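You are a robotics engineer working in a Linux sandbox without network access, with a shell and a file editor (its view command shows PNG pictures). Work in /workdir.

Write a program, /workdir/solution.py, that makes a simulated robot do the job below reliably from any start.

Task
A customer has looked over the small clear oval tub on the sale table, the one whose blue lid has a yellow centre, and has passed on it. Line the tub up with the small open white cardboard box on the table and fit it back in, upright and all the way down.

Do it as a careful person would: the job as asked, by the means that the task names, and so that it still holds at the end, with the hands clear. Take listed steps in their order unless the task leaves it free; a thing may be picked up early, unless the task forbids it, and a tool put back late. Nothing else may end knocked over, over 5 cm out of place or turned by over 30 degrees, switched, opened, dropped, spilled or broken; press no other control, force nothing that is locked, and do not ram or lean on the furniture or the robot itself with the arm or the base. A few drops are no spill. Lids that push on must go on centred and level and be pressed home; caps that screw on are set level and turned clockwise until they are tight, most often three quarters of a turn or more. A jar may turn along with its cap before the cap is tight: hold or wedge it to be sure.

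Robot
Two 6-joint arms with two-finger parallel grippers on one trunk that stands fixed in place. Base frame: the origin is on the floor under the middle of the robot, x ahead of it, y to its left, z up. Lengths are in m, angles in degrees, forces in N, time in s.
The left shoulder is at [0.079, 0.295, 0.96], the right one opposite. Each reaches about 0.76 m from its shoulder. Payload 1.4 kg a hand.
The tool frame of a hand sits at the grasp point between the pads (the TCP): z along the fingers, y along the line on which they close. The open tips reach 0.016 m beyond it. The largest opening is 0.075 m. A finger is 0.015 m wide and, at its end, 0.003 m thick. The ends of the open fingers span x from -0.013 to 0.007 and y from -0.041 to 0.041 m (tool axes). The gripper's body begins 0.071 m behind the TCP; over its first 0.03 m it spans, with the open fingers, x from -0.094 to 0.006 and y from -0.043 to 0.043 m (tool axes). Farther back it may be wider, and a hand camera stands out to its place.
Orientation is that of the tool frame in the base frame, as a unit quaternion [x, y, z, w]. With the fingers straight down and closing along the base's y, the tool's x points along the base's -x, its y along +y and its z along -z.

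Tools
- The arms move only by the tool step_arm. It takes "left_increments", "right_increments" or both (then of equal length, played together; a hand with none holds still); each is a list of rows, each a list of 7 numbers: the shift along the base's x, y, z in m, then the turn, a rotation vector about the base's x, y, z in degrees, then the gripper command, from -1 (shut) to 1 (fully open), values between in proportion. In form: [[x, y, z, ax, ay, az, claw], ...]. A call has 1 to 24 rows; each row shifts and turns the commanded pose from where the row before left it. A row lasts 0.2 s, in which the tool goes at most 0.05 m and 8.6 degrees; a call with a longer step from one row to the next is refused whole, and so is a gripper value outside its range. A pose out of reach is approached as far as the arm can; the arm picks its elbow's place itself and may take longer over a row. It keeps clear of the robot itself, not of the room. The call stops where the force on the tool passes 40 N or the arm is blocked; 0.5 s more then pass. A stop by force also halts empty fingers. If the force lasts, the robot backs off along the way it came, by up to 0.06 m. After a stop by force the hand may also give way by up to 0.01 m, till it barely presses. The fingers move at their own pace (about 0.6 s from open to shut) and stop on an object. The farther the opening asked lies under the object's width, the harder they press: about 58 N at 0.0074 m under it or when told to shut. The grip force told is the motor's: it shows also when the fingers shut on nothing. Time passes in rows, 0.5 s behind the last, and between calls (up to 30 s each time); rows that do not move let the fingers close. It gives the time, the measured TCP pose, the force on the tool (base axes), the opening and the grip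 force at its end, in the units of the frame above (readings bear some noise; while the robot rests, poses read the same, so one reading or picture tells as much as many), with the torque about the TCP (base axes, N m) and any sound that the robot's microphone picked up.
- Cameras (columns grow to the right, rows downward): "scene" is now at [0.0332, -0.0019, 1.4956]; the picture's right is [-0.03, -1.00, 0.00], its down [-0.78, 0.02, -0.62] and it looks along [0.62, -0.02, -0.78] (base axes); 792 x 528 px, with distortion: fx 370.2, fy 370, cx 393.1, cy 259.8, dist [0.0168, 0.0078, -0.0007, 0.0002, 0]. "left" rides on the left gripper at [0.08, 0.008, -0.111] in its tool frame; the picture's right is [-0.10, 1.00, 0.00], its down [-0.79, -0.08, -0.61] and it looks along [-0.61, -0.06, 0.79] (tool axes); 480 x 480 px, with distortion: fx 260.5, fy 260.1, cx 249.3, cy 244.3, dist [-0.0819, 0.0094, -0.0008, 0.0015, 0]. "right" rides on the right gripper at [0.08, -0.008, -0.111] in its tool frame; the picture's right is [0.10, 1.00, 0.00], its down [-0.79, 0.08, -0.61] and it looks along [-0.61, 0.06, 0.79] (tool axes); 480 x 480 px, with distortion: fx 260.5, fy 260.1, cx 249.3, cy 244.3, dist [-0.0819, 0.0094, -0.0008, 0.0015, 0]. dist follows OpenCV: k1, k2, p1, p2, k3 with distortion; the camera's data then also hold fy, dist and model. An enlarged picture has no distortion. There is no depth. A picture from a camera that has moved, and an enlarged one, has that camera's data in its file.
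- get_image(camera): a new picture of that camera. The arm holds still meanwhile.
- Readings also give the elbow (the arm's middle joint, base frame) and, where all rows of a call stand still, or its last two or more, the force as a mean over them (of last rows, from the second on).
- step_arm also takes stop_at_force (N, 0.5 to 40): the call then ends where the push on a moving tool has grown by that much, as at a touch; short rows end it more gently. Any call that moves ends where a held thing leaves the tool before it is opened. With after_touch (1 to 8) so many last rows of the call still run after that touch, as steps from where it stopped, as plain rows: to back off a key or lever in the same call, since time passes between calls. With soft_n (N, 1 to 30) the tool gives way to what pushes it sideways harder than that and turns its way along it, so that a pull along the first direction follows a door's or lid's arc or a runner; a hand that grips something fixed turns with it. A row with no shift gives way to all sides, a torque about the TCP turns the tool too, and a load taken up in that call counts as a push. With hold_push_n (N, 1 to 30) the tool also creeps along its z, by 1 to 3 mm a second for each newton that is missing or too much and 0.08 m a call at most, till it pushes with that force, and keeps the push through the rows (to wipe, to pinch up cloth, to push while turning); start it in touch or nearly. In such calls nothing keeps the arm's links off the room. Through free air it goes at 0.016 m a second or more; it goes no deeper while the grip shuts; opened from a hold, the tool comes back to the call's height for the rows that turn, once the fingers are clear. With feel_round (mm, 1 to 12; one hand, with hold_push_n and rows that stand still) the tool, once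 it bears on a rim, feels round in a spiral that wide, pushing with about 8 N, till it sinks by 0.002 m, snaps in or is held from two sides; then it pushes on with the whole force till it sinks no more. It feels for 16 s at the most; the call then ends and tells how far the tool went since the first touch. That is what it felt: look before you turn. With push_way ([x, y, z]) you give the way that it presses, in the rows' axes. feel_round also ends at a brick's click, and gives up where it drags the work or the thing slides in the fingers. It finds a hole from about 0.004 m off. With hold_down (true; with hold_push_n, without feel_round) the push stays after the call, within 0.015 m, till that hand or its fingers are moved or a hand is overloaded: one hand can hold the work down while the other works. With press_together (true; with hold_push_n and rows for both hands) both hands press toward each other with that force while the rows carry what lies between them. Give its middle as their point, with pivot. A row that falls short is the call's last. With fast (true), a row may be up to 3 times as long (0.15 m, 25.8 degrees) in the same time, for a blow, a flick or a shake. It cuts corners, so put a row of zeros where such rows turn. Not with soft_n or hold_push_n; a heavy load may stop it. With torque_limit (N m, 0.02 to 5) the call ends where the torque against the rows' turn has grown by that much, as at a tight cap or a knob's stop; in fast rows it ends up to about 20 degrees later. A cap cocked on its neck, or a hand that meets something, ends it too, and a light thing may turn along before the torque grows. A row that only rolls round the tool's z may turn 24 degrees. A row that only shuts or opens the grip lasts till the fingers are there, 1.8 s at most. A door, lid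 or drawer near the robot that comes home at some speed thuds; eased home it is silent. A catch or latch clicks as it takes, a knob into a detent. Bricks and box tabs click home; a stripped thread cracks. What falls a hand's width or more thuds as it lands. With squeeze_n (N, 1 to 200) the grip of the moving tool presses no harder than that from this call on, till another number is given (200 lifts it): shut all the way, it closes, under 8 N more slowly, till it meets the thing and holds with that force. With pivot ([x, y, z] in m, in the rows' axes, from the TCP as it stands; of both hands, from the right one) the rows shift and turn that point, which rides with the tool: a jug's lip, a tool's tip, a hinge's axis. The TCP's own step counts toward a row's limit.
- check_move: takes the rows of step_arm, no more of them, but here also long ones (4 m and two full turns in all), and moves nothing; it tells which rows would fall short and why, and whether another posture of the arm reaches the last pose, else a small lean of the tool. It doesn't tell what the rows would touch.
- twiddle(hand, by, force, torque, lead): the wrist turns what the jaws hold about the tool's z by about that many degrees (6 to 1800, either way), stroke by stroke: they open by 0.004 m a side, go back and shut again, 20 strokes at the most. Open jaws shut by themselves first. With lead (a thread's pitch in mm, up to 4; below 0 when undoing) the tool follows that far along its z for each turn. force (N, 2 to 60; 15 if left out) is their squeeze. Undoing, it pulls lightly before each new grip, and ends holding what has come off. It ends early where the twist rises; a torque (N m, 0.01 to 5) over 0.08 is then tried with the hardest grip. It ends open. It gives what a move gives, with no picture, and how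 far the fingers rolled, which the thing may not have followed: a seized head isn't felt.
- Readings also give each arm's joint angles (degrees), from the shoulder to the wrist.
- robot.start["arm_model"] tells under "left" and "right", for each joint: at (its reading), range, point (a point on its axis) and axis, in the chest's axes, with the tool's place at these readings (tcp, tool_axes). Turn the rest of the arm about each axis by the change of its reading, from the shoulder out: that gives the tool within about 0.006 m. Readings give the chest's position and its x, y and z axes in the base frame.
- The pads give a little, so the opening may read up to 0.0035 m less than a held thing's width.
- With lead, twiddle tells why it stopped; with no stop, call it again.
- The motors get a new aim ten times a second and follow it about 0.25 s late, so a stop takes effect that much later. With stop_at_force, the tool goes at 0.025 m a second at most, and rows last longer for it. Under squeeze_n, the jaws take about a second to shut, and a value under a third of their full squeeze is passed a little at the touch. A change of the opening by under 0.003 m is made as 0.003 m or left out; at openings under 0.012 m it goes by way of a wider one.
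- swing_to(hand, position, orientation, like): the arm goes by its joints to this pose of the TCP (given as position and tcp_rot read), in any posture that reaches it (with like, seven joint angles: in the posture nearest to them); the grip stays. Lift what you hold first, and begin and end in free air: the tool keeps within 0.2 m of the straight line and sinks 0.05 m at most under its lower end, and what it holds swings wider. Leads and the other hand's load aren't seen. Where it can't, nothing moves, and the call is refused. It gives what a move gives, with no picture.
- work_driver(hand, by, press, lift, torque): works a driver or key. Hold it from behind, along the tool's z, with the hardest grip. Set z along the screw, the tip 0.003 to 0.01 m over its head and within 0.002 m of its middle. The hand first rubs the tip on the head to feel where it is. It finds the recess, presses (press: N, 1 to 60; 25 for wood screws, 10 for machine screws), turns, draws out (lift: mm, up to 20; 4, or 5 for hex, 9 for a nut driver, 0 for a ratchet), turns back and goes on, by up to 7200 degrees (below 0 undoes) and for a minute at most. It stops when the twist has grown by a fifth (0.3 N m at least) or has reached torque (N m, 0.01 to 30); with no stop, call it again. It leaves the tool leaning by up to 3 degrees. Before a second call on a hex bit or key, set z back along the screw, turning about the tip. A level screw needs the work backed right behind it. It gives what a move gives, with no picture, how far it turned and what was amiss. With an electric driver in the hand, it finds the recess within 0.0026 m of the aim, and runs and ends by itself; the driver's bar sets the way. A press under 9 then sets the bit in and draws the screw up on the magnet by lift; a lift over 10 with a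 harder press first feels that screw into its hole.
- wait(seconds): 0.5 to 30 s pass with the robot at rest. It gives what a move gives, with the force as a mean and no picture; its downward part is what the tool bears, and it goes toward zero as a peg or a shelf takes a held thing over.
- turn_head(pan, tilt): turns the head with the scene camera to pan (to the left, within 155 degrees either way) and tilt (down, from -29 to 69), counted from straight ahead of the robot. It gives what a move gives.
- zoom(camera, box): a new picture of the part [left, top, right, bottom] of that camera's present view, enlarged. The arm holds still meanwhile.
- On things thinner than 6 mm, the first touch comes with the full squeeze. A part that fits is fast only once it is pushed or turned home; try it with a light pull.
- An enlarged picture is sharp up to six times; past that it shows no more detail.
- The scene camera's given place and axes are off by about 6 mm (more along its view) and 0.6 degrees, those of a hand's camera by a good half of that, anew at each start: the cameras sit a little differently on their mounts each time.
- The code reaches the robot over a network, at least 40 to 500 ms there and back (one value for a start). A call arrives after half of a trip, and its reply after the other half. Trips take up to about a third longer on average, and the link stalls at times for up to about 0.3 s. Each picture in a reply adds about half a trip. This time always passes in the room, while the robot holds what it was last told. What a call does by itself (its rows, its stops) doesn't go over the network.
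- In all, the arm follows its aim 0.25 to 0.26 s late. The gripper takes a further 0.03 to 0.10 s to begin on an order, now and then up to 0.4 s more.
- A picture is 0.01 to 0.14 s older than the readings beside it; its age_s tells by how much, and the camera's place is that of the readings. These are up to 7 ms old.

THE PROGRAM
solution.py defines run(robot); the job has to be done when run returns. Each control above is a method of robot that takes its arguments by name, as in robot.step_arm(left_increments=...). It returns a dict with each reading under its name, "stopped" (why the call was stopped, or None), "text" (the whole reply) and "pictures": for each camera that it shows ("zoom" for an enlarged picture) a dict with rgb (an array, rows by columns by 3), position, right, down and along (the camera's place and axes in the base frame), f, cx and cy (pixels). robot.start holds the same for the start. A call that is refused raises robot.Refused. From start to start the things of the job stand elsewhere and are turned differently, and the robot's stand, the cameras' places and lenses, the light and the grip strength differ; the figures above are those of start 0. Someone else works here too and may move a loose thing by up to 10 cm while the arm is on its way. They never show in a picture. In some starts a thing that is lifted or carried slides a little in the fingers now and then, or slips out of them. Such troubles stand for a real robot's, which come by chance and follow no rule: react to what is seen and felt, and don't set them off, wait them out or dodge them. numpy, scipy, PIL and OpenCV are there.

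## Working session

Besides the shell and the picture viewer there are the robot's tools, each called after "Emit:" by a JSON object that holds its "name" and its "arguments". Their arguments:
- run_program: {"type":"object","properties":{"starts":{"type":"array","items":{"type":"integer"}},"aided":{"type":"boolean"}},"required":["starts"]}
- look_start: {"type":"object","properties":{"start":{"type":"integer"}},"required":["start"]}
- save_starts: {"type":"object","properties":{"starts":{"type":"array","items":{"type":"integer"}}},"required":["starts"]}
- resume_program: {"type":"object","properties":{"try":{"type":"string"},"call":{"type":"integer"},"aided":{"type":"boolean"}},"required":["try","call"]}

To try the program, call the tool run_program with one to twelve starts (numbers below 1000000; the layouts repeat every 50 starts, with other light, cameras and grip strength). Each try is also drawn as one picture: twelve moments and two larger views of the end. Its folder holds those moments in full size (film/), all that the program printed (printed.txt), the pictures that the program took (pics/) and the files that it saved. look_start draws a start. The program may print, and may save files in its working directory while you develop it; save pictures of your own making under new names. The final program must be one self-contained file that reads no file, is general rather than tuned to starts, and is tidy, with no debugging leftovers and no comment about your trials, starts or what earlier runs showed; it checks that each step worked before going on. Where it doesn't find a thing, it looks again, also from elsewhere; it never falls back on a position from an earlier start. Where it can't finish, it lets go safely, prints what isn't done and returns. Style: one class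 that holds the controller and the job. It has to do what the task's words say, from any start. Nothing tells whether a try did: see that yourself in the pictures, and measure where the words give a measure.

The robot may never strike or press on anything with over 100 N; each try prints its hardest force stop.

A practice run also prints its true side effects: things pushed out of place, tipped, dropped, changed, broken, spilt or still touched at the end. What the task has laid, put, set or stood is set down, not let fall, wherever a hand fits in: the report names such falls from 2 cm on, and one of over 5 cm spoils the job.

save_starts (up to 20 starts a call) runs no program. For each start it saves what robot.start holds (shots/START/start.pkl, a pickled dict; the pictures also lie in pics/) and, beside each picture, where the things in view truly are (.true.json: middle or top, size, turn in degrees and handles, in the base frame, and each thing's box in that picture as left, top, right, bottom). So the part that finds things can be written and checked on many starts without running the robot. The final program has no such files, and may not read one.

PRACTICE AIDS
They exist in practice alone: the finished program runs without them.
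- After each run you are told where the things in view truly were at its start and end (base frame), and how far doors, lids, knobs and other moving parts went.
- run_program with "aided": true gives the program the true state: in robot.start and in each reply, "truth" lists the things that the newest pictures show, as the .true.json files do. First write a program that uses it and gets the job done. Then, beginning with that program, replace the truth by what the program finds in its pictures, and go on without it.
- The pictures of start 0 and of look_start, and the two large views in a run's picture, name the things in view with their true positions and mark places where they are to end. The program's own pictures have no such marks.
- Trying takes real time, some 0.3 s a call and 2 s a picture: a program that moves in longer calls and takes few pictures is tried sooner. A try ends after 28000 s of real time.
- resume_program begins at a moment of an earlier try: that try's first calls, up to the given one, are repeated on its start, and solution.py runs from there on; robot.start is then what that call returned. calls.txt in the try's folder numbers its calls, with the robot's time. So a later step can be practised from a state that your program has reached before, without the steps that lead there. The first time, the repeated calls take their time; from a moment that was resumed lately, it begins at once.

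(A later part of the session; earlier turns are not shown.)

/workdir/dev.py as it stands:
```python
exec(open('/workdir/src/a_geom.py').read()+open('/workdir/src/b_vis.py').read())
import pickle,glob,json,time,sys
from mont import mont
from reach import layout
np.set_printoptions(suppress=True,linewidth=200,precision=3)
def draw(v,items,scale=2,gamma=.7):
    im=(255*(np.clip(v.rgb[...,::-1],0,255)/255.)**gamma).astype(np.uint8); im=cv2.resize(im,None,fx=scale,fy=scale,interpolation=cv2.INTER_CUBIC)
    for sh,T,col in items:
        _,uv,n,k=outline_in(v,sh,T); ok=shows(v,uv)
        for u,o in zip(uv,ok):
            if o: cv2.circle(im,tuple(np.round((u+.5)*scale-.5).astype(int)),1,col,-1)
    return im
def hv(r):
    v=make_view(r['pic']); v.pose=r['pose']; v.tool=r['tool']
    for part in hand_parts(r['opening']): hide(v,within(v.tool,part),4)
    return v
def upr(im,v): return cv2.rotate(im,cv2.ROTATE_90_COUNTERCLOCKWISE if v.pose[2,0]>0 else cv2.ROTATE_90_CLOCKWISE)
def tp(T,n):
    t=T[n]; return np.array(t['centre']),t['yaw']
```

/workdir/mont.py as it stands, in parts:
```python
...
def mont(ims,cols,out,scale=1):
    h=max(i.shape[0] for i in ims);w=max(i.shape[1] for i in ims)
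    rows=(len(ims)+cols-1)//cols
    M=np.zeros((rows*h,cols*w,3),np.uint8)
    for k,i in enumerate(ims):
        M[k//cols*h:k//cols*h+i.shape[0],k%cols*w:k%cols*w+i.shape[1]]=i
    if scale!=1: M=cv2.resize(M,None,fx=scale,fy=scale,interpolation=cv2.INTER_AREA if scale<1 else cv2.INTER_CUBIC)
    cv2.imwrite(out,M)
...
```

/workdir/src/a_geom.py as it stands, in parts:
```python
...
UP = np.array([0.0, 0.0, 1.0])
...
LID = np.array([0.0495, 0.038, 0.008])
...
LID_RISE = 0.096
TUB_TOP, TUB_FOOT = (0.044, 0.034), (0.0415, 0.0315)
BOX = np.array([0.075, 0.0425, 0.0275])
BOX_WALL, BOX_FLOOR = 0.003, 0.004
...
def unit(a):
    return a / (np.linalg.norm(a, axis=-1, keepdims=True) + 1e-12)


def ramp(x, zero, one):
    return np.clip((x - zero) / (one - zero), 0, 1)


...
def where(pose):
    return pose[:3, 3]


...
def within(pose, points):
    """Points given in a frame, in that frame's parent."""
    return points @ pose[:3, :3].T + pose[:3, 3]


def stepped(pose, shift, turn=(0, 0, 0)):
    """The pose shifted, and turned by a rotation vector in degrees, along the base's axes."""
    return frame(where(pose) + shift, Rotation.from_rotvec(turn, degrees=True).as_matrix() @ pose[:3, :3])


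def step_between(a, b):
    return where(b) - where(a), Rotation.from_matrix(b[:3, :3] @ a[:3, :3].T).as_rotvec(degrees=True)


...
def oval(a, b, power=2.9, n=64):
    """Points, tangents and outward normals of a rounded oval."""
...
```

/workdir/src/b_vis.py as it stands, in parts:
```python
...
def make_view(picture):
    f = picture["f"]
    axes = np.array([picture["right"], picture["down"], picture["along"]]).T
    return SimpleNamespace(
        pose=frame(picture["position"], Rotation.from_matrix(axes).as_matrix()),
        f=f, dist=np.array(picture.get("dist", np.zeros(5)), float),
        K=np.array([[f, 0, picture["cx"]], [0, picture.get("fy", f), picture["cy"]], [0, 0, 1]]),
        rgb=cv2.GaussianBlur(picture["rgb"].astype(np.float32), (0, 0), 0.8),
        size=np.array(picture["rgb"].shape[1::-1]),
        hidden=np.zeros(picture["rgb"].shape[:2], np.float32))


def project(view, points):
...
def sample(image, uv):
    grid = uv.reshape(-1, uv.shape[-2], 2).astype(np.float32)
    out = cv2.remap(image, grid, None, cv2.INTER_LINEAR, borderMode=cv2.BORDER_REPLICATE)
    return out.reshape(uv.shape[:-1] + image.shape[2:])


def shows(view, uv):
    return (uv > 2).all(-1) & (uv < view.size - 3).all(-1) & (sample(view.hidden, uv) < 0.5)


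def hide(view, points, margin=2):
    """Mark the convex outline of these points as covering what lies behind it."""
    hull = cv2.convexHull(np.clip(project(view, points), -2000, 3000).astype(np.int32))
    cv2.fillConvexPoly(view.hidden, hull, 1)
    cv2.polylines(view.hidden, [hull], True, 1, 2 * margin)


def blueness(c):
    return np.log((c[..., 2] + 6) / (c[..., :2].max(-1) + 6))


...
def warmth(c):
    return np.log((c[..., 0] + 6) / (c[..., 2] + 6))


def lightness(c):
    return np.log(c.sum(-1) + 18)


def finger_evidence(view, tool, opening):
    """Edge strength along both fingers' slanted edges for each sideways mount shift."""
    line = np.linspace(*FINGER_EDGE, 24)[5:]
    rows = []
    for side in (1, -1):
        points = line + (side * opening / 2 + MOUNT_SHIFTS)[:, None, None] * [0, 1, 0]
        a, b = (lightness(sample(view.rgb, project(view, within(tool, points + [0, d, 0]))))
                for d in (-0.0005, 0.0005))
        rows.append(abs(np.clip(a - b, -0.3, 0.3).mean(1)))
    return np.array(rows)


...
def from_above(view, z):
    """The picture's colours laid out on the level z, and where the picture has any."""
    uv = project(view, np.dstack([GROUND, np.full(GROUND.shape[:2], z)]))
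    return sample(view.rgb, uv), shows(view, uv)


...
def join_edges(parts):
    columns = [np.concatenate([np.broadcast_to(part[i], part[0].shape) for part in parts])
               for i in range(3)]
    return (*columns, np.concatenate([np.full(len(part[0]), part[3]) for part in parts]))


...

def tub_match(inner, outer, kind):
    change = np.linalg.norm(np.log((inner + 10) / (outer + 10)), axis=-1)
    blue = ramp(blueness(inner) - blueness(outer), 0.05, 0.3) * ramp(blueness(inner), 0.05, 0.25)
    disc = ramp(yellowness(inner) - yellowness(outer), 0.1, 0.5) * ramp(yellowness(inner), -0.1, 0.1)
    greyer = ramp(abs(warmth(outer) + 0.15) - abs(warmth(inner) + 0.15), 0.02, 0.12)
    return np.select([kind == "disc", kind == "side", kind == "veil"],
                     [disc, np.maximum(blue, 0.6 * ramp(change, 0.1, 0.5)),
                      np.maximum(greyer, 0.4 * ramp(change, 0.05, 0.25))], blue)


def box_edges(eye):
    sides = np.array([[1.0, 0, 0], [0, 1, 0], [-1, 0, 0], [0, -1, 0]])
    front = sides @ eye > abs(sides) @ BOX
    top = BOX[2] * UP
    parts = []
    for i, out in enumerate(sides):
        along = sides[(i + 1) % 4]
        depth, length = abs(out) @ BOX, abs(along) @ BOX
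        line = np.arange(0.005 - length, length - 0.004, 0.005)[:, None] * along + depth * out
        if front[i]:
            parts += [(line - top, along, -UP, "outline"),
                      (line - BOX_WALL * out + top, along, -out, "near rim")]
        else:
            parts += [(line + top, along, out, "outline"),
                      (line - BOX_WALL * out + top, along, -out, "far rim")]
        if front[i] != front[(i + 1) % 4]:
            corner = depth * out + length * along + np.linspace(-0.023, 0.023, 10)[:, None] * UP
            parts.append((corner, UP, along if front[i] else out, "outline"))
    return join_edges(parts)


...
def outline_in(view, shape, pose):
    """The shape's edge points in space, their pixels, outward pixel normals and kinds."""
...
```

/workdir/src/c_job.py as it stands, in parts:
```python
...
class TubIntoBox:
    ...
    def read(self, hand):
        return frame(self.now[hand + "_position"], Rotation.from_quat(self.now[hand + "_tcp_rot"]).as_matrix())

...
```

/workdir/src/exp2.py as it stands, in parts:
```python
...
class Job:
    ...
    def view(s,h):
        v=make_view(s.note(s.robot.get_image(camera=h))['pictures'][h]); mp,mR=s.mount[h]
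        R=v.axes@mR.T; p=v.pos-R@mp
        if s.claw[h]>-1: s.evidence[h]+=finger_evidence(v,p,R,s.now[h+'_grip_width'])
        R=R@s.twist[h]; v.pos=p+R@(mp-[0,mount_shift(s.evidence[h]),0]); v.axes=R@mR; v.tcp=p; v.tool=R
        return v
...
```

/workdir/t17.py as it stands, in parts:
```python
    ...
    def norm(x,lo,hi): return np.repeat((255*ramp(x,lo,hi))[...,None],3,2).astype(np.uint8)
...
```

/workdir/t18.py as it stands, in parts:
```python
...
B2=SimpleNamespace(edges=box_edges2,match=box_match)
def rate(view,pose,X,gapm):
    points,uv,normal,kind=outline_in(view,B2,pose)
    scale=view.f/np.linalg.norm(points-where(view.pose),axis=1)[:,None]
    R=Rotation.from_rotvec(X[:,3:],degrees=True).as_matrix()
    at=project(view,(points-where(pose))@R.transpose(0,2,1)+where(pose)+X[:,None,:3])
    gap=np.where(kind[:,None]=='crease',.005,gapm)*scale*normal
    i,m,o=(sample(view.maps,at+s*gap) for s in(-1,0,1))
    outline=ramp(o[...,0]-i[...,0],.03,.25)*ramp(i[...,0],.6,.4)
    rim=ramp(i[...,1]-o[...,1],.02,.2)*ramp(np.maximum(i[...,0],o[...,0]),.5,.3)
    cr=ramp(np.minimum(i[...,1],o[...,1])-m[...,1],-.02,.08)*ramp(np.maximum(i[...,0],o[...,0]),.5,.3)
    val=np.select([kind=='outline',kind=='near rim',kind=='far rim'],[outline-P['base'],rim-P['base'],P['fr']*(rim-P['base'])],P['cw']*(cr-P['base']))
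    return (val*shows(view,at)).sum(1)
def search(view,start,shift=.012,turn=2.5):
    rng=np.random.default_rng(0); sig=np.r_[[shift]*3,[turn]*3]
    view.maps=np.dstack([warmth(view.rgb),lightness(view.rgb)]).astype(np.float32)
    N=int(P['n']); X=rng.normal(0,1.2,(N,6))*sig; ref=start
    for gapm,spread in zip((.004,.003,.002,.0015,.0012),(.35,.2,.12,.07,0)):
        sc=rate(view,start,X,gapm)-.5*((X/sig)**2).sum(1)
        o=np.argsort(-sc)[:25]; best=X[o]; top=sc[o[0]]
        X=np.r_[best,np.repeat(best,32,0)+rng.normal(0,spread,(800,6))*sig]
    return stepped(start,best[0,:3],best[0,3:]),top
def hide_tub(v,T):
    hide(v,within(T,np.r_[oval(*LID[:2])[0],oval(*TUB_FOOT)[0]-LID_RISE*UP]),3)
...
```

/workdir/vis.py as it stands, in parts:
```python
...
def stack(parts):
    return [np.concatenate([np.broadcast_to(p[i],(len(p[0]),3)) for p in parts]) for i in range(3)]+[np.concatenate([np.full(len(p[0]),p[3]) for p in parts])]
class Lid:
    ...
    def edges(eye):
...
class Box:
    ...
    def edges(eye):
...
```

View /workdir/v/a.png

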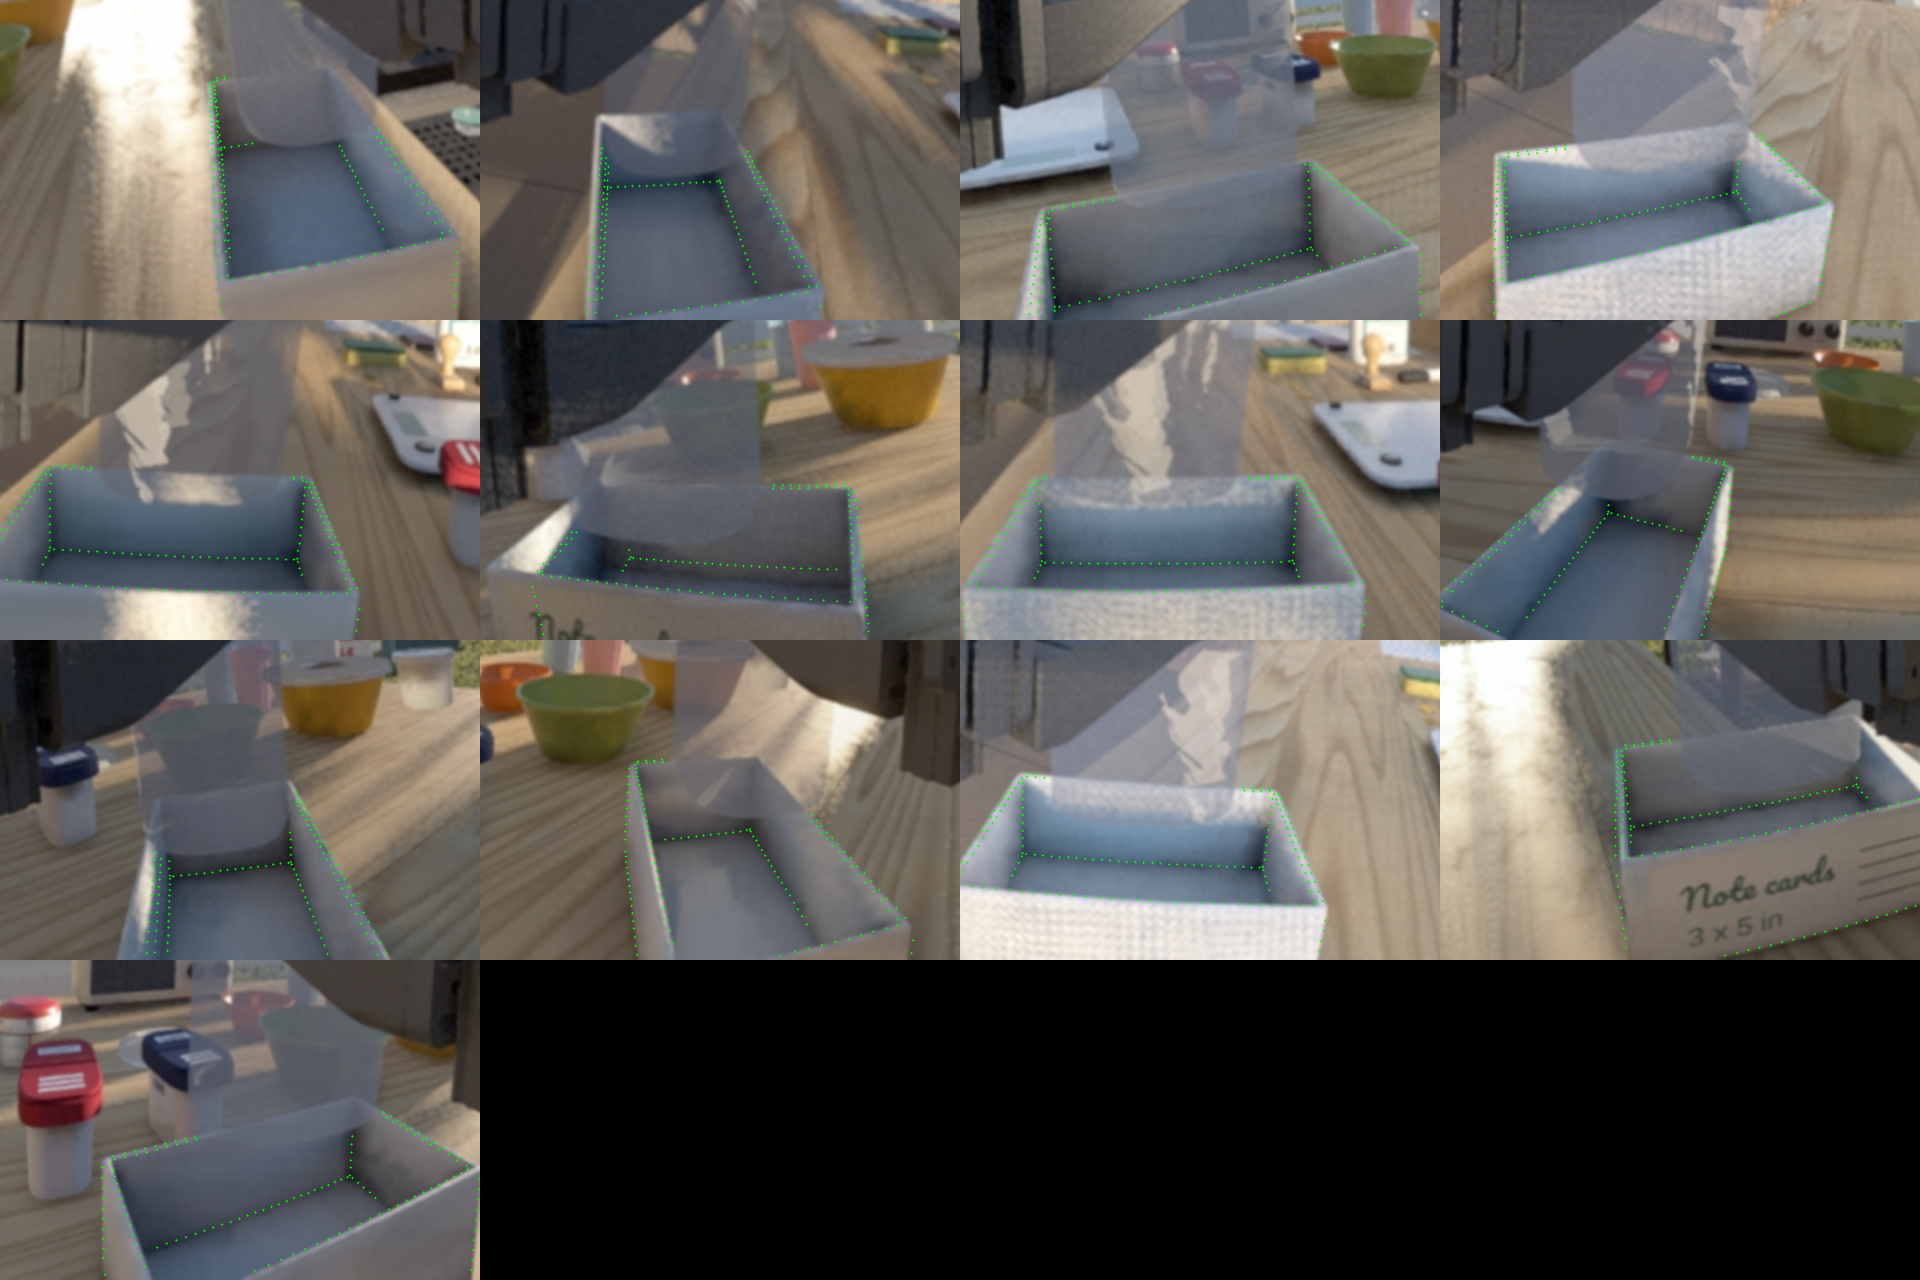

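```bash
cd /workdir && cat > t19.py <<'E'
# colour statistics across true edges
from t18 import *
import t18
S=pickle.load(open('v/box1.pkl','rb')); F={}
np.set_printoptions(precision=2)
for a in S:
    if a['k']not in(7,9) or a['s'] in (2,) or (a['s'],a['k'])==(13,9): continue
    v=hv(a['r']); hide_tub(v,a['T'])
    pts,uv,n,kind=outline_in(v,B2,a['B']); ok=shows(v,uv)
    loc=within(np.linalg.inv(a['B']),pts); kind=np.where((kind=='outline')&(loc[:,2]>.027),'top',kind)
    prof=sample(v.rgb,uv[:,None]+np.array([-8,-5,-2,0,2,5,8])[:,None]*n[:,None])
    for k in set(kind): F.setdefault(k,[]).append(prof[ok&(kind==k)])
for k,p in F.items():
    p=np.concatenate(p); print(k,len(p))
    for name,f in(('warm',warmth(p)),('light-rel',lightness(p)-lightness(p)[:,2:3]),('blue-rel',np.log(p[...,2]+6)-np.log(p[:,2:3,2]+6))):
        print('  ',name,*[np.percentile(f,q,axis=0) for q in(10,50,90)])
E
python t19.py
```

```text
outline 443
   warm [-0.27 -0.21 -0.14  0.06  0.21  0.21  0.21] [0.04 0.08 0.12 0.21 0.34 0.36 0.36] [0.27 0.27 0.27 0.32 0.47 0.52 0.52]
   light-rel [-0.71 -0.23  0.   -0.38 -0.82 -0.79 -0.77] [ 0.02  0.02  0.   -0.21 -0.46 -0.4  -0.35] [0.22 0.14 0.   0.03 0.07 0.09 0.15]
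   blue-rel [-0.56 -0.18  0.   -0.44 -0.99 -0.99 -0.96] [ 0.04  0.04  0.   -0.26 -0.6  -0.55 -0.51] [ 0.24  0.15  0.   -0.04 -0.02 -0.01  0.03]
top 666
   warm [-0.35 -0.3  -0.24 -0.07  0.11  0.16  0.16] [-0.11 -0.11 -0.06  0.07  0.26  0.29  0.3 ] [0.08 0.06 0.06 0.2  0.43 0.48 0.49]
   light-rel [-0.96 -0.62  0.   -0.29 -0.77 -0.82 -0.85] [-0.22 -0.12  0.   -0.08 -0.25 -0.25 -0.24] [-0.    0.02  0.    0.1   0.16  0.22  0.27]
   blue-rel [-0.84 -0.54  0.   -0.34 -0.86 -0.93 -0.94] [-0.22 -0.11  0.   -0.15 -0.43 -0.47 -0.47] [-0.01  0.02  0.   -0.01 -0.06 -0.04  0.01]
crease 868
   warm [-0.5  -0.53 -0.56 -0.58 -0.58 -0.58 -0.55] [-0.33 -0.35 -0.35 -0.29 -0.3  -0.27 -0.25] [-0.08 -0.09 -0.08 -0.07 -0.01  0.04  0.1 ]
   light-rel [ 0.14  0.05  0.   -0.22 -0.19 -0.02  0.06] [ 0.28  0.16  0.   -0.04  0.06  0.2   0.28] [0.45 0.26 0.   0.23 0.56 0.79 0.75]
   blue-rel [ 0.14  0.05  0.   -0.21 -0.2  -0.04  0.04] [ 0.27  0.15  0.   -0.04  0.05  0.19  0.24] [0.42 0.26 0.   0.2  0.53 0.65 0.69]
near rim 692
   warm [-0.21 -0.27 -0.28 -0.31 -0.45 -0.47 -0.49] [ 0.08  0.02 -0.08 -0.18 -0.25 -0.25 -0.24] [0.26 0.16 0.05 0.01 0.01 0.03 0.03]
   light-rel [-0.46 -0.32  0.   -0.43 -1.07 -1.05 -1.06] [-0.04 -0.01  0.   -0.27 -0.64 -0.64 -0.62] [ 0.1   0.11  0.   -0.12 -0.26 -0.21 -0.18]
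   blue-rel [-0.51 -0.32  0.   -0.4  -0.99 -1.   -0.98] [-0.15 -0.07  0.   -0.23 -0.56 -0.58 -0.58] [ 0.04  0.07  0.   -0.07 -0.19 -0.15 -0.12]
far rim 642
   warm [ 0.15  0.04 -0.23 -0.29 -0.32 -0.36 -0.37] [ 0.3   0.22 -0.02 -0.09 -0.1  -0.1  -0.12] [0.48 0.39 0.11 0.03 0.06 0.09 0.07]
   light-rel [-0.59 -0.49  0.   -0.33 -0.88 -0.95 -0.9 ] [-0.21 -0.18  0.   -0.06 -0.12 -0.22 -0.29] [0.19 0.11 0.   0.18 0.19 0.12 0.05]
   blue-rel [-0.78 -0.61  0.   -0.28 -0.74 -0.86 -0.81] [-0.41 -0.31  0.   -0.03 -0.1  -0.17 -0.24] [-0.05 -0.05  0.    0.22  0.21  0.16  0.11]
```

```bash
cd /workdir && python - <<'E'
s=open('t18.py').read()
s=s.replace("outline=ramp(o[...,0]-i[...,0],.03,.25)*ramp(i[...,0],.6,.4)","outline=ramp(o[...,0]-i[...,0],.03,.25)*ramp(i[...,0],.6,.4)*ramp(i[...,1]-o[...,1],-.15,.1)*ramp(o[...,0],-.1,.15)")
s=s.replace("lightness(view.rgb)]).astype","np.log(view.rgb[...,2]+6)]).astype")
s=s.replace("rim=ramp(i[...,1]-o[...,1],.02,.2)*ramp(np.maximum(i[...,0],o[...,0]),.5,.3)","rim=ramp(i[...,1]-o[...,1],.02,.3)*ramp(o[...,0],.25,.05)*ramp(i[...,0],.4,.2)")
s=s.replace("-.02,.08)*ramp(np.maximum(i[...,0],o[...,0]),.5,.3)","-.02,.15)*ramp(np.maximum(i[...,0],o[...,0]),.3,.1)")
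open('t18.py','w').write(s)
E
python t18.py; python t18.py veil=0 | tail -1; python t18.py base=.15 | tail -1;  python t18.py fr=0 | tail -1; python t18.py fr=0 base=.15 veil=0 | tail -1
```

```text
 0 7 |  4.9  1.8   38 |  5.0  1.4   42 |  3.2  1.9   35
 0 9 |  3.0  0.8   33 |  5.3  3.0   21 |  1.5  0.2   24
 1 7 |  2.9  1.6   40 |  0.9  3.1   54 |  3.8  1.9   39
 1 9 |  1.8  0.9   47 |  2.5  2.0   46 |  1.1  1.3   43
 2 7 |  3.6  2.7   24 |  4.7  2.6   33 |  3.1  4.4   41
 2 9 |  4.1  2.8   38 |  0.7  0.8   41 |  1.2  1.1   39
 3 7 |  2.5  0.6   57 |  1.7  1.1   65 |  2.2  0.9   56
 3 9 |  0.6  1.1   65 |  1.2  0.8   65 |  2.4  0.8   63
 4 7 |  0.7  1.1   70 |  0.3  0.9   75 |  0.6  0.3   80
 4 9 |  0.3  1.0   52 |  0.9  1.4   70 |  1.3  1.8   70
 5 7 |  1.0  2.1   39 |  1.6  1.2   32 |  5.4  0.8   26
 5 9 | 21.2  3.6   32 |  2.9  0.9   33 |  4.7  1.6   27
 6 7 |  0.6  0.6   58 |  0.7  1.4   69 |  0.4  0.9   79
 6 9 |  0.8  0.9   55 |  0.5  1.2   75 |  0.4  0.9   70
10 7 |  2.7  1.4   56 |  4.2  3.5   48 |  4.8  3.9   52
10 9 |  6.2  3.2   33 |  3.8  2.3   35 |  2.9  1.5   33
11 7 |  8.1  3.2   44 |  6.2  3.8   41 | 13.6  2.4   43
11 9 | 12.8  7.1   27 | 11.4  3.0   33 |  3.3  1.9   29
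12 7 |  2.4  0.2   58 |  0.5  0.1   54 |  3.6  0.6   53
12 9 |  1.8  1.2   31 |  1.9  0.4   36 |  2.0  0.7   35
13 7 |  1.0  1.0   50 |  1.0  0.7   51 |  0.5  1.2   61
13 9 | 10.8  2.5   43 |  7.1  1.6   39 |  8.8  2.9   45
19 7 |  1.7  1.6   17 |  3.7  0.9   37 |  1.8  3.4   39
19 9 |  3.7  1.0   39 |  0.6  2.4   45 |  1.0  0.6   41
21 7 |  8.9  2.6   37 |  5.5  2.5   35 |  3.5  0.4   45
21 9 |  1.1  1.5   52 |  5.1  1.4   41 |  2.5  0.9   38
bad 11 12.445188760757446
bad 13 12.23083758354187
bad 10 13.0357506275177
bad 8 13.445452213287354
bad 9 12.983510971069336
```

```bash
cd /workdir && cp src/b_vis.py old/b_vis_1.py && cp src/c_job.py old/c_job_1.py && python - <<'E'
s=open('src/b_vis.py').read()
i=s.index("def box_edges(eye):")
new='''def inside_seen(eye, points):
    """Those of these points in the box that the eye sees well over its rim."""
    sight = eye - points
    crossing = (points + sight * (BOX[2] - points[:, 2:]) / sight[:, 2:])[:, :2]
    opening = BOX[:2] - BOX_WALL
    clear = (abs(crossing) < opening - 0.006) | (crossing * eye[:2] < 0) | (abs(eye[:2]) < opening)
    return points[clear.all(1)]


def box_edges(eye):
    sides = np.array([[1.0, 0, 0], [0, 1, 0], [-1, 0, 0], [0, -1, 0]])
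    front = sides @ eye > abs(sides) @ BOX
    top = BOX[2] * UP
    parts = []
    for i, out in enumerate(sides):
        along = sides[(i + 1) % 4]
        depth, length = abs(out) @ BOX, abs(along) @ BOX
        line = np.arange(0.005 - length, length - 0.004, 0.005)[:, None] * along + depth * out
        inner = line - BOX_WALL * out
        corner = depth * out + length * along + np.linspace(-0.023, 0.023, 10)[:, None] * UP
        if front[i]:
            parts += [(line - top, along, -UP, "outline"), (inner + top, along, -out, "rim")]
        else:
            parts += [(line + top, along, out, "outline"),
                      (inside_seen(eye, inner - top + BOX_FLOOR * UP), along, UP, "crease")]
        if front[i] != front[(i + 1) % 4]:
            parts.append((corner, UP, along if front[i] else out, "outline"))
        elif not front[i]:
            parts.append((inside_seen(eye, corner - BOX_WALL * (out + along)), UP, along - out, "crease"))
    return join_edges(parts)


def box_match(inner, middle, outer, kind):
    """Card holds more blue than wood in any light, and its creases lie in shade."""
    warm_in, warm_out, drop = warmth(inner), warmth(outer), inner[..., 2] - outer[..., 2]
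    outline = (ramp(warm_out - warm_in, 0.03, 0.25) * ramp(drop, -0.15, 0.1)
               * ramp(warm_in, 0.6, 0.4) * ramp(warm_out, -0.1, 0.15))
    rim = ramp(drop, 0.02, 0.3) * ramp(warm_in, 0.5, 0.3) * ramp(warm_out, 0.35, 0.15)
    crease = (ramp((np.minimum(inner, outer) - middle)[..., 2], -0.02, 0.15)
              * ramp(np.maximum(warm_in, warm_out), 0.35, 0.15))
    return np.select([kind == "outline", kind == "rim"], [outline, rim], crease)


LID_SHAPE = SimpleNamespace(edges=lid_edges, match=tub_match)
TUB_SHAPE = SimpleNamespace(edges=tub_edges, match=tub_match)
BOX_SHAPE = SimpleNamespace(edges=box_edges, match=box_match)


def outline_in(view, shape, pose):
    """The shape's edge points in space, their pixels, outward pixel normals and kinds."""
    points, tangents, hints, kind = shape.edges(where(np.linalg.inv(pose) @ view.pose))
    uv = project(view, within(pose, points))
    normal = unit((project(view, within(pose, points + 1e-3 * tangents)) - uv)[:, ::-1] * [1, -1])
    outward = project(view, within(pose, points + 1e-3 * hints)) - uv
    return within(pose, points), uv, normal * np.sign((outward * normal).sum(1))[:, None], kind


def pixels_per_metre(view, pose):
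    return view.f / np.linalg.norm(where(pose) - where(view.pose))


def match_at(view, shape, uv, normal, kind, gap, scale):
    """How well the colours `gap` metres to either side of these pixels suit the edges."""
    aside = np.maximum(np.where(kind == "crease", 0.005, gap) * scale, 1.3)[:, None] * normal
    return shape.match(*(sample(view.tones, uv + side * aside) for side in (-1, 0, 1)), kind)


def leeway(shift, turn):
    return np.r_[shift * np.ones(3), np.radians(turn) * np.ones(3)]


def search(view, shape, start, shift, turn):
    """Try thousands of poses around the start, breed the best, and give the winner."""
    random, spread = np.random.default_rng(0), leeway(shift, turn)
    tries = random.normal(0, 1.2, (4000, 6)) * spread
    lead = np.zeros(6)
    for gap, scatter in zip((0.005, 0.003, 0.002, 0.0015), (0.35, 0.2, 0.1, 0)):
        pose = stepped(start, lead[:3], np.degrees(lead[3:]))
        points, _, normal, kind = outline_in(view, shape, pose)
        turns = (Rotation.from_rotvec(tries[:, 3:]) * Rotation.from_rotvec(-lead[3:])).as_matrix()
        uv = project(view, (points - where(pose)) @ turns.transpose(0, 2, 1) + where(start) + tries[:, None, :3])
        match = match_at(view, shape, uv, normal, kind, gap, pixels_per_metre(view, pose))
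        score = ((match - 0.15) * shows(view, uv)).sum(1) - 0.5 * ((tries / spread) ** 2).sum(1)
        best = tries[np.argsort(-score)[:25]]
        lead = best[0]
        tries = np.r_[best, np.repeat(best, 40, 0) + random.normal(0, scatter, (1000, 6)) * spread]
    return stepped(start, lead[:3], np.degrees(lead[3:]))


def align(view, shape, start, shift, turn, first=0.003):
    """Pull the outline onto the picture's edges, within a leeway of `shift` and `turn`.

    Gives the pose and the share of the visible outline that found an edge.
    """
    pose, prior, scale = start, 1 / leeway(shift, turn) ** 2, pixels_per_metre(view, start)
    for width in np.geomspace(first, 0.0005, 7):
        sigma = max(1.0, width * scale)
        points, uv, normal, kind = outline_in(view, shape, pose)
        steps = np.arange(-4 * sigma - 2, 4 * sigma + 2.1, 0.5)
        line = uv + steps[:, None, None] * normal
        slope = np.linalg.norm(sample(view.rgb, line + 0.6 * normal) - sample(view.rgb, line - 0.6 * normal), axis=2)
        crest = (slope >= np.roll(slope, 1, 0)) & (slope >= np.roll(slope, -1, 0))
        match = (match_at(view, shape, line, normal, kind, 0.001, scale) * shows(view, line)
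                 * np.where(kind == "crease", 0.2, crest * ramp(slope, 1, 8)))
        seen = shows(view, uv)
        motions = [*np.eye(3), *(np.cross(axis, points - where(pose)) for axis in np.eye(3))]
        J = np.stack([((project(view, points + 1e-4 * m) - uv) * normal).sum(1) / 1e-4 for m in motions], 1)
        moved, turned = step_between(start, pose)
        drift, x = np.r_[moved, np.radians(turned)], np.zeros(6)
        for _ in range(6):
            pull = match * np.exp(-0.5 * ((steps[:, None] - J @ x) / sigma) ** 2)
            mass = pull.sum(0)
            weight = seen * mass / (mass + 0.2) / (2 * sigma**2)
            x = np.linalg.solve(J.T @ (J * weight[:, None]) + np.diag(prior),
                                J.T @ (weight * (steps @ pull) / (mass + 1e-9)) - prior * drift)
        pose = stepped(pose, x[:3], np.degrees(x[3:]))
    return pose, (seen * np.minimum(mass / 0.5, 1)).sum() / max(seen.sum(), 0.4 * len(seen))


def locate(view, shape, start, shift, turn):
    """Search for the shape around the start and align it; gives its pose and score."""
    return align(view, shape, search(view, shape, start, shift, turn), shift, turn)
'''
s=s[:i]+new
s=s.replace('''    axes = np.array([picture["right"], picture["down"], picture["along"]]).T
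''','''    axes = np.array([picture["right"], picture["down"], picture["along"]]).T
    rgb = cv2.GaussianBlur(picture["rgb"].astype(np.float32), (0, 0), 0.8)
''').replace('''        rgb=cv2.GaussianBlur(picture["rgb"].astype(np.float32), (0, 0), 0.8),
        size=np.array(picture["rgb"].shape[1::-1]),
        hidden=np.zeros(picture["rgb"].shape[:2], np.float32))''','''        rgb=rgb, tones=np.log(rgb + 6), size=np.array(rgb.shape[1::-1]),
        hidden=np.zeros(rgb.shape[:2], np.float32))''')
a=s.index("def blueness"); b=s.index("def finger_evidence")
s=s[:a]+'''# Tones are logarithms of colours, so that these differences hold in sun and shade.

def blueness(tone):
    return tone[..., 2] - np.maximum(tone[..., 0], tone[..., 1])


def yellowness(tone):
    return np.minimum(tone[..., 0], tone[..., 1]) - tone[..., 2]


def warmth(tone):
    return tone[..., 0] - tone[..., 2]


'''+s[b:]
s=s.replace("lightness(sample(view.rgb, project(view, within(tool, points + [0, d, 0]))))","sample(view.tones, project(view, within(tool, points + [0, d, 0]))).mean(-1)")
s=s.replace("return sample(view.rgb, uv), shows(view, uv)","return sample(view.tones, uv), shows(view, uv)")
s=s.replace("def tub_match(inner, outer, kind):","def tub_match(inner, middle, outer, kind):").replace("np.linalg.norm(np.log((inner + 10) / (outer + 10)), axis=-1)","np.linalg.norm(inner - outer, axis=-1)")
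open('src/b_vis.py','w').write(s)
E
cat > t20.py <<'E'
from dev import *
np.set_printoptions(precision=1)
def hide_tub(v,T): hide(v,within(T,np.r_[oval(*LID[:2])[0],oval(*TUB_FOOT)[0]-LID_RISE*UP]),3)
S=pickle.load(open('v/box1.pkl','rb')); rng=np.random.default_rng(0); t=time.time(); bad=0; ims=[]
for a in S:
    if a['k']not in(7,9): continue
    v=hv(a['r']); L=a['B']; o=f"{a['s']:2d} {a['k']}"
    if sys.argv[1]=='1': hide_tub(v,a['T'])
    for i in range(3):
        st=stepped(L,rng.uniform(-.018,.018,3),rng.normal(0,2,3))
        B,sc=locate(v,BOX_SHAPE,st,.012,2.5); d=step_between(L,B); e=np.linalg.norm(d[0])*1e3; bad+=e>6
        o+=f" | {e:4.1f} {np.linalg.norm(d[1]):4.1f} {sc:.2f}"
    if a['k']==7: ims.append(upr(draw(v,[(BOX_SHAPE,B,(0,255,0))]),v)[560:,180:780])
    print(o)
print('bad',bad,time.time()-t); mont(ims,4,'v/a.png',.8)
D=pickle.load(open('v/rec1.pkl','rb'))
for s,rec in sorted(D.items()):
    v=hv(rec[1]); L,s0=align(v,LID_SHAPE,rec[2]['seen'],.02,6,.008); o=f'{s} {s0:.2f}'
    for i in range(4):
        st=stepped(L,rng.uniform(-.035,.035,3),rng.normal(0,3,3))
        B,sc=locate(v,LID_SHAPE,st,.02,4); d=step_between(L,B); e=np.linalg.norm(d[0])*1e3
        o+=f" | {e:4.1f} {np.linalg.norm(d[1]):4.1f} {sc:.2f}"
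    print(o)
E
python t20.py 1
```

```text
 0 7 |  1.9  1.7 0.77 |  2.0  1.7 0.77 |  1.7  1.7 0.77
 0 9 |  2.0  1.8 0.63 |  2.0  1.9 0.63 |  2.0  1.9 0.63
 1 7 |  1.6  1.0 0.81 |  1.4  0.7 0.80 |  1.4  0.8 0.80
 1 9 |  1.2  0.9 0.82 |  1.2  0.9 0.82 |  1.3  0.9 0.82
 2 7 |  3.4  2.8 0.70 |  3.8  3.6 0.95 |  3.7  3.7 0.94
 2 9 |  0.3  0.2 0.90 |  0.2  0.2 0.88 |  0.2  0.2 0.88
 3 7 |  0.3  0.3 0.94 |  0.3  0.3 0.94 |  0.3  0.3 0.95
 3 9 |  0.2  0.2 0.89 |  0.2  0.2 0.89 |  0.1  0.2 0.89
 4 7 |  0.4  0.1 0.99 |  0.4  0.1 0.99 |  0.5  0.1 0.99
 4 9 |  0.3  0.4 0.98 |  0.3  0.4 0.98 |  0.3  0.4 0.98
 5 7 |  1.7  2.6 0.57 |  0.6  0.6 0.80 |  0.6  0.6 0.80
 5 9 |  4.4  0.2 0.76 |  4.5  0.2 0.77 |  5.1  0.5 0.76
 6 7 |  0.4  0.4 0.98 |  0.4  0.4 0.98 |  0.4  0.4 0.98
 6 9 |  0.3  0.3 0.98 |  0.3  0.3 0.99 |  0.3  0.4 0.99
10 7 |  1.1  1.0 0.93 |  1.1  1.0 0.94 |  0.9  0.9 0.93
10 9 |  0.5  0.2 0.78 | 10.1  2.2 0.64 |  0.4  0.2 0.78
11 7 |  7.8  4.1 0.78 |  8.0  4.1 0.77 |  7.9  4.1 0.78
11 9 |  1.7  2.0 0.77 |  1.9  1.8 0.78 |  2.0  1.7 0.79
12 7 |  0.4  0.2 0.97 |  0.3  0.2 0.97 |  0.4  0.2 0.97
12 9 |  0.7  0.2 0.86 |  0.5  0.2 0.85 |  0.7  0.1 0.86
13 7 |  0.4  0.6 0.95 |  0.5  0.6 0.95 |  0.4  0.6 0.95
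13 9 |  8.0  3.5 0.93 |  8.0  3.5 0.93 |  8.0  3.5 0.93
19 7 |  1.4  1.7 0.68 |  1.4  1.8 0.68 |  1.7  2.0 0.68
19 9 |  0.7  0.9 0.75 |  0.7  1.0 0.76 |  0.7  1.0 0.75
21 7 |  0.8  0.2 0.79 |  1.0  0.2 0.79 |  0.9  0.2 0.79
21 9 |  1.1  0.2 0.80 |  1.0  0.2 0.79 |  1.1  0.2 0.80
bad 7 16.407086610794067
0 0.90 |  0.5  0.3 0.91 |  0.4  0.5 0.90 |  1.3  1.4 0.90 |  1.3  1.2 0.91
1 0.98 |  0.1  0.4 0.97 |  0.3  0.3 0.98 |  0.1  0.2 0.97 |  0.2  0.5 0.98
2 1.00 |  0.1  1.2 1.00 |  0.2  0.7 1.00 |  0.1  0.8 1.00 |  0.2  0.5 1.00
3 1.00 |  0.3  0.3 1.00 |  0.3  0.2 1.00 |  0.2  0.4 1.00 |  0.3  0.1 1.00
4 0.99 |  0.2  0.1 0.99 |  0.2  0.1 0.99 |  0.2  0.6 0.99 |  0.3  0.2 0.98
5 0.93 |  0.1  0.9 0.93 |  0.1  0.2 0.93 |  0.3  1.2 0.92 |  0.7  2.2 0.92
6 0.97 |  0.8  0.9 0.97 |  0.8  1.3 0.96 |  1.0  0.9 0.96 |  1.0  1.0 0.96
7 1.00 |  0.1  0.5 1.00 |  0.1  0.2 1.00 |  0.2  0.3 1.00 |  0.9  1.0 1.00
8 1.00 |  0.2  0.2 1.00 |  0.6  0.4 1.00 |  0.3  0.7 1.00 |  0.1  0.3 1.00
9 0.99 |  0.0  0.7 0.98 |  0.1  0.3 0.98 |  0.1  0.1 0.98 |  0.1  0.4 0.98
10 0.99 |  0.3  0.4 0.99 |  0.2  0.1 1.00 |  0.7  0.7 0.99 |  0.4  0.2 0.99
11 0.99 |  0.2  0.1 0.99 |  0.1  0.3 0.99 |  0.2  0.3 0.99 |  0.1  0.3 0.99
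12 1.00 |  0.1  0.3 1.00 |  0.3  0.2 1.00 |  0.2  0.2 1.00 |  0.1  0.0 1.00
13 1.00 |  0.1  1.0 1.00 |  0.2  0.8 1.00 |  0.2  0.3 1.00 |  0.2  0.8 1.00
19 0.96 |  0.3  0.9 0.95 |  0.4  0.6 0.95 |  0.4  1.1 0.95 |  0.4  0.8 0.95
21 1.00 |  0.1  0.2 1.00 |  0.0  0.0 1.00 |  0.2  0.4 1.00 |  0.3  0.5 0.99
```

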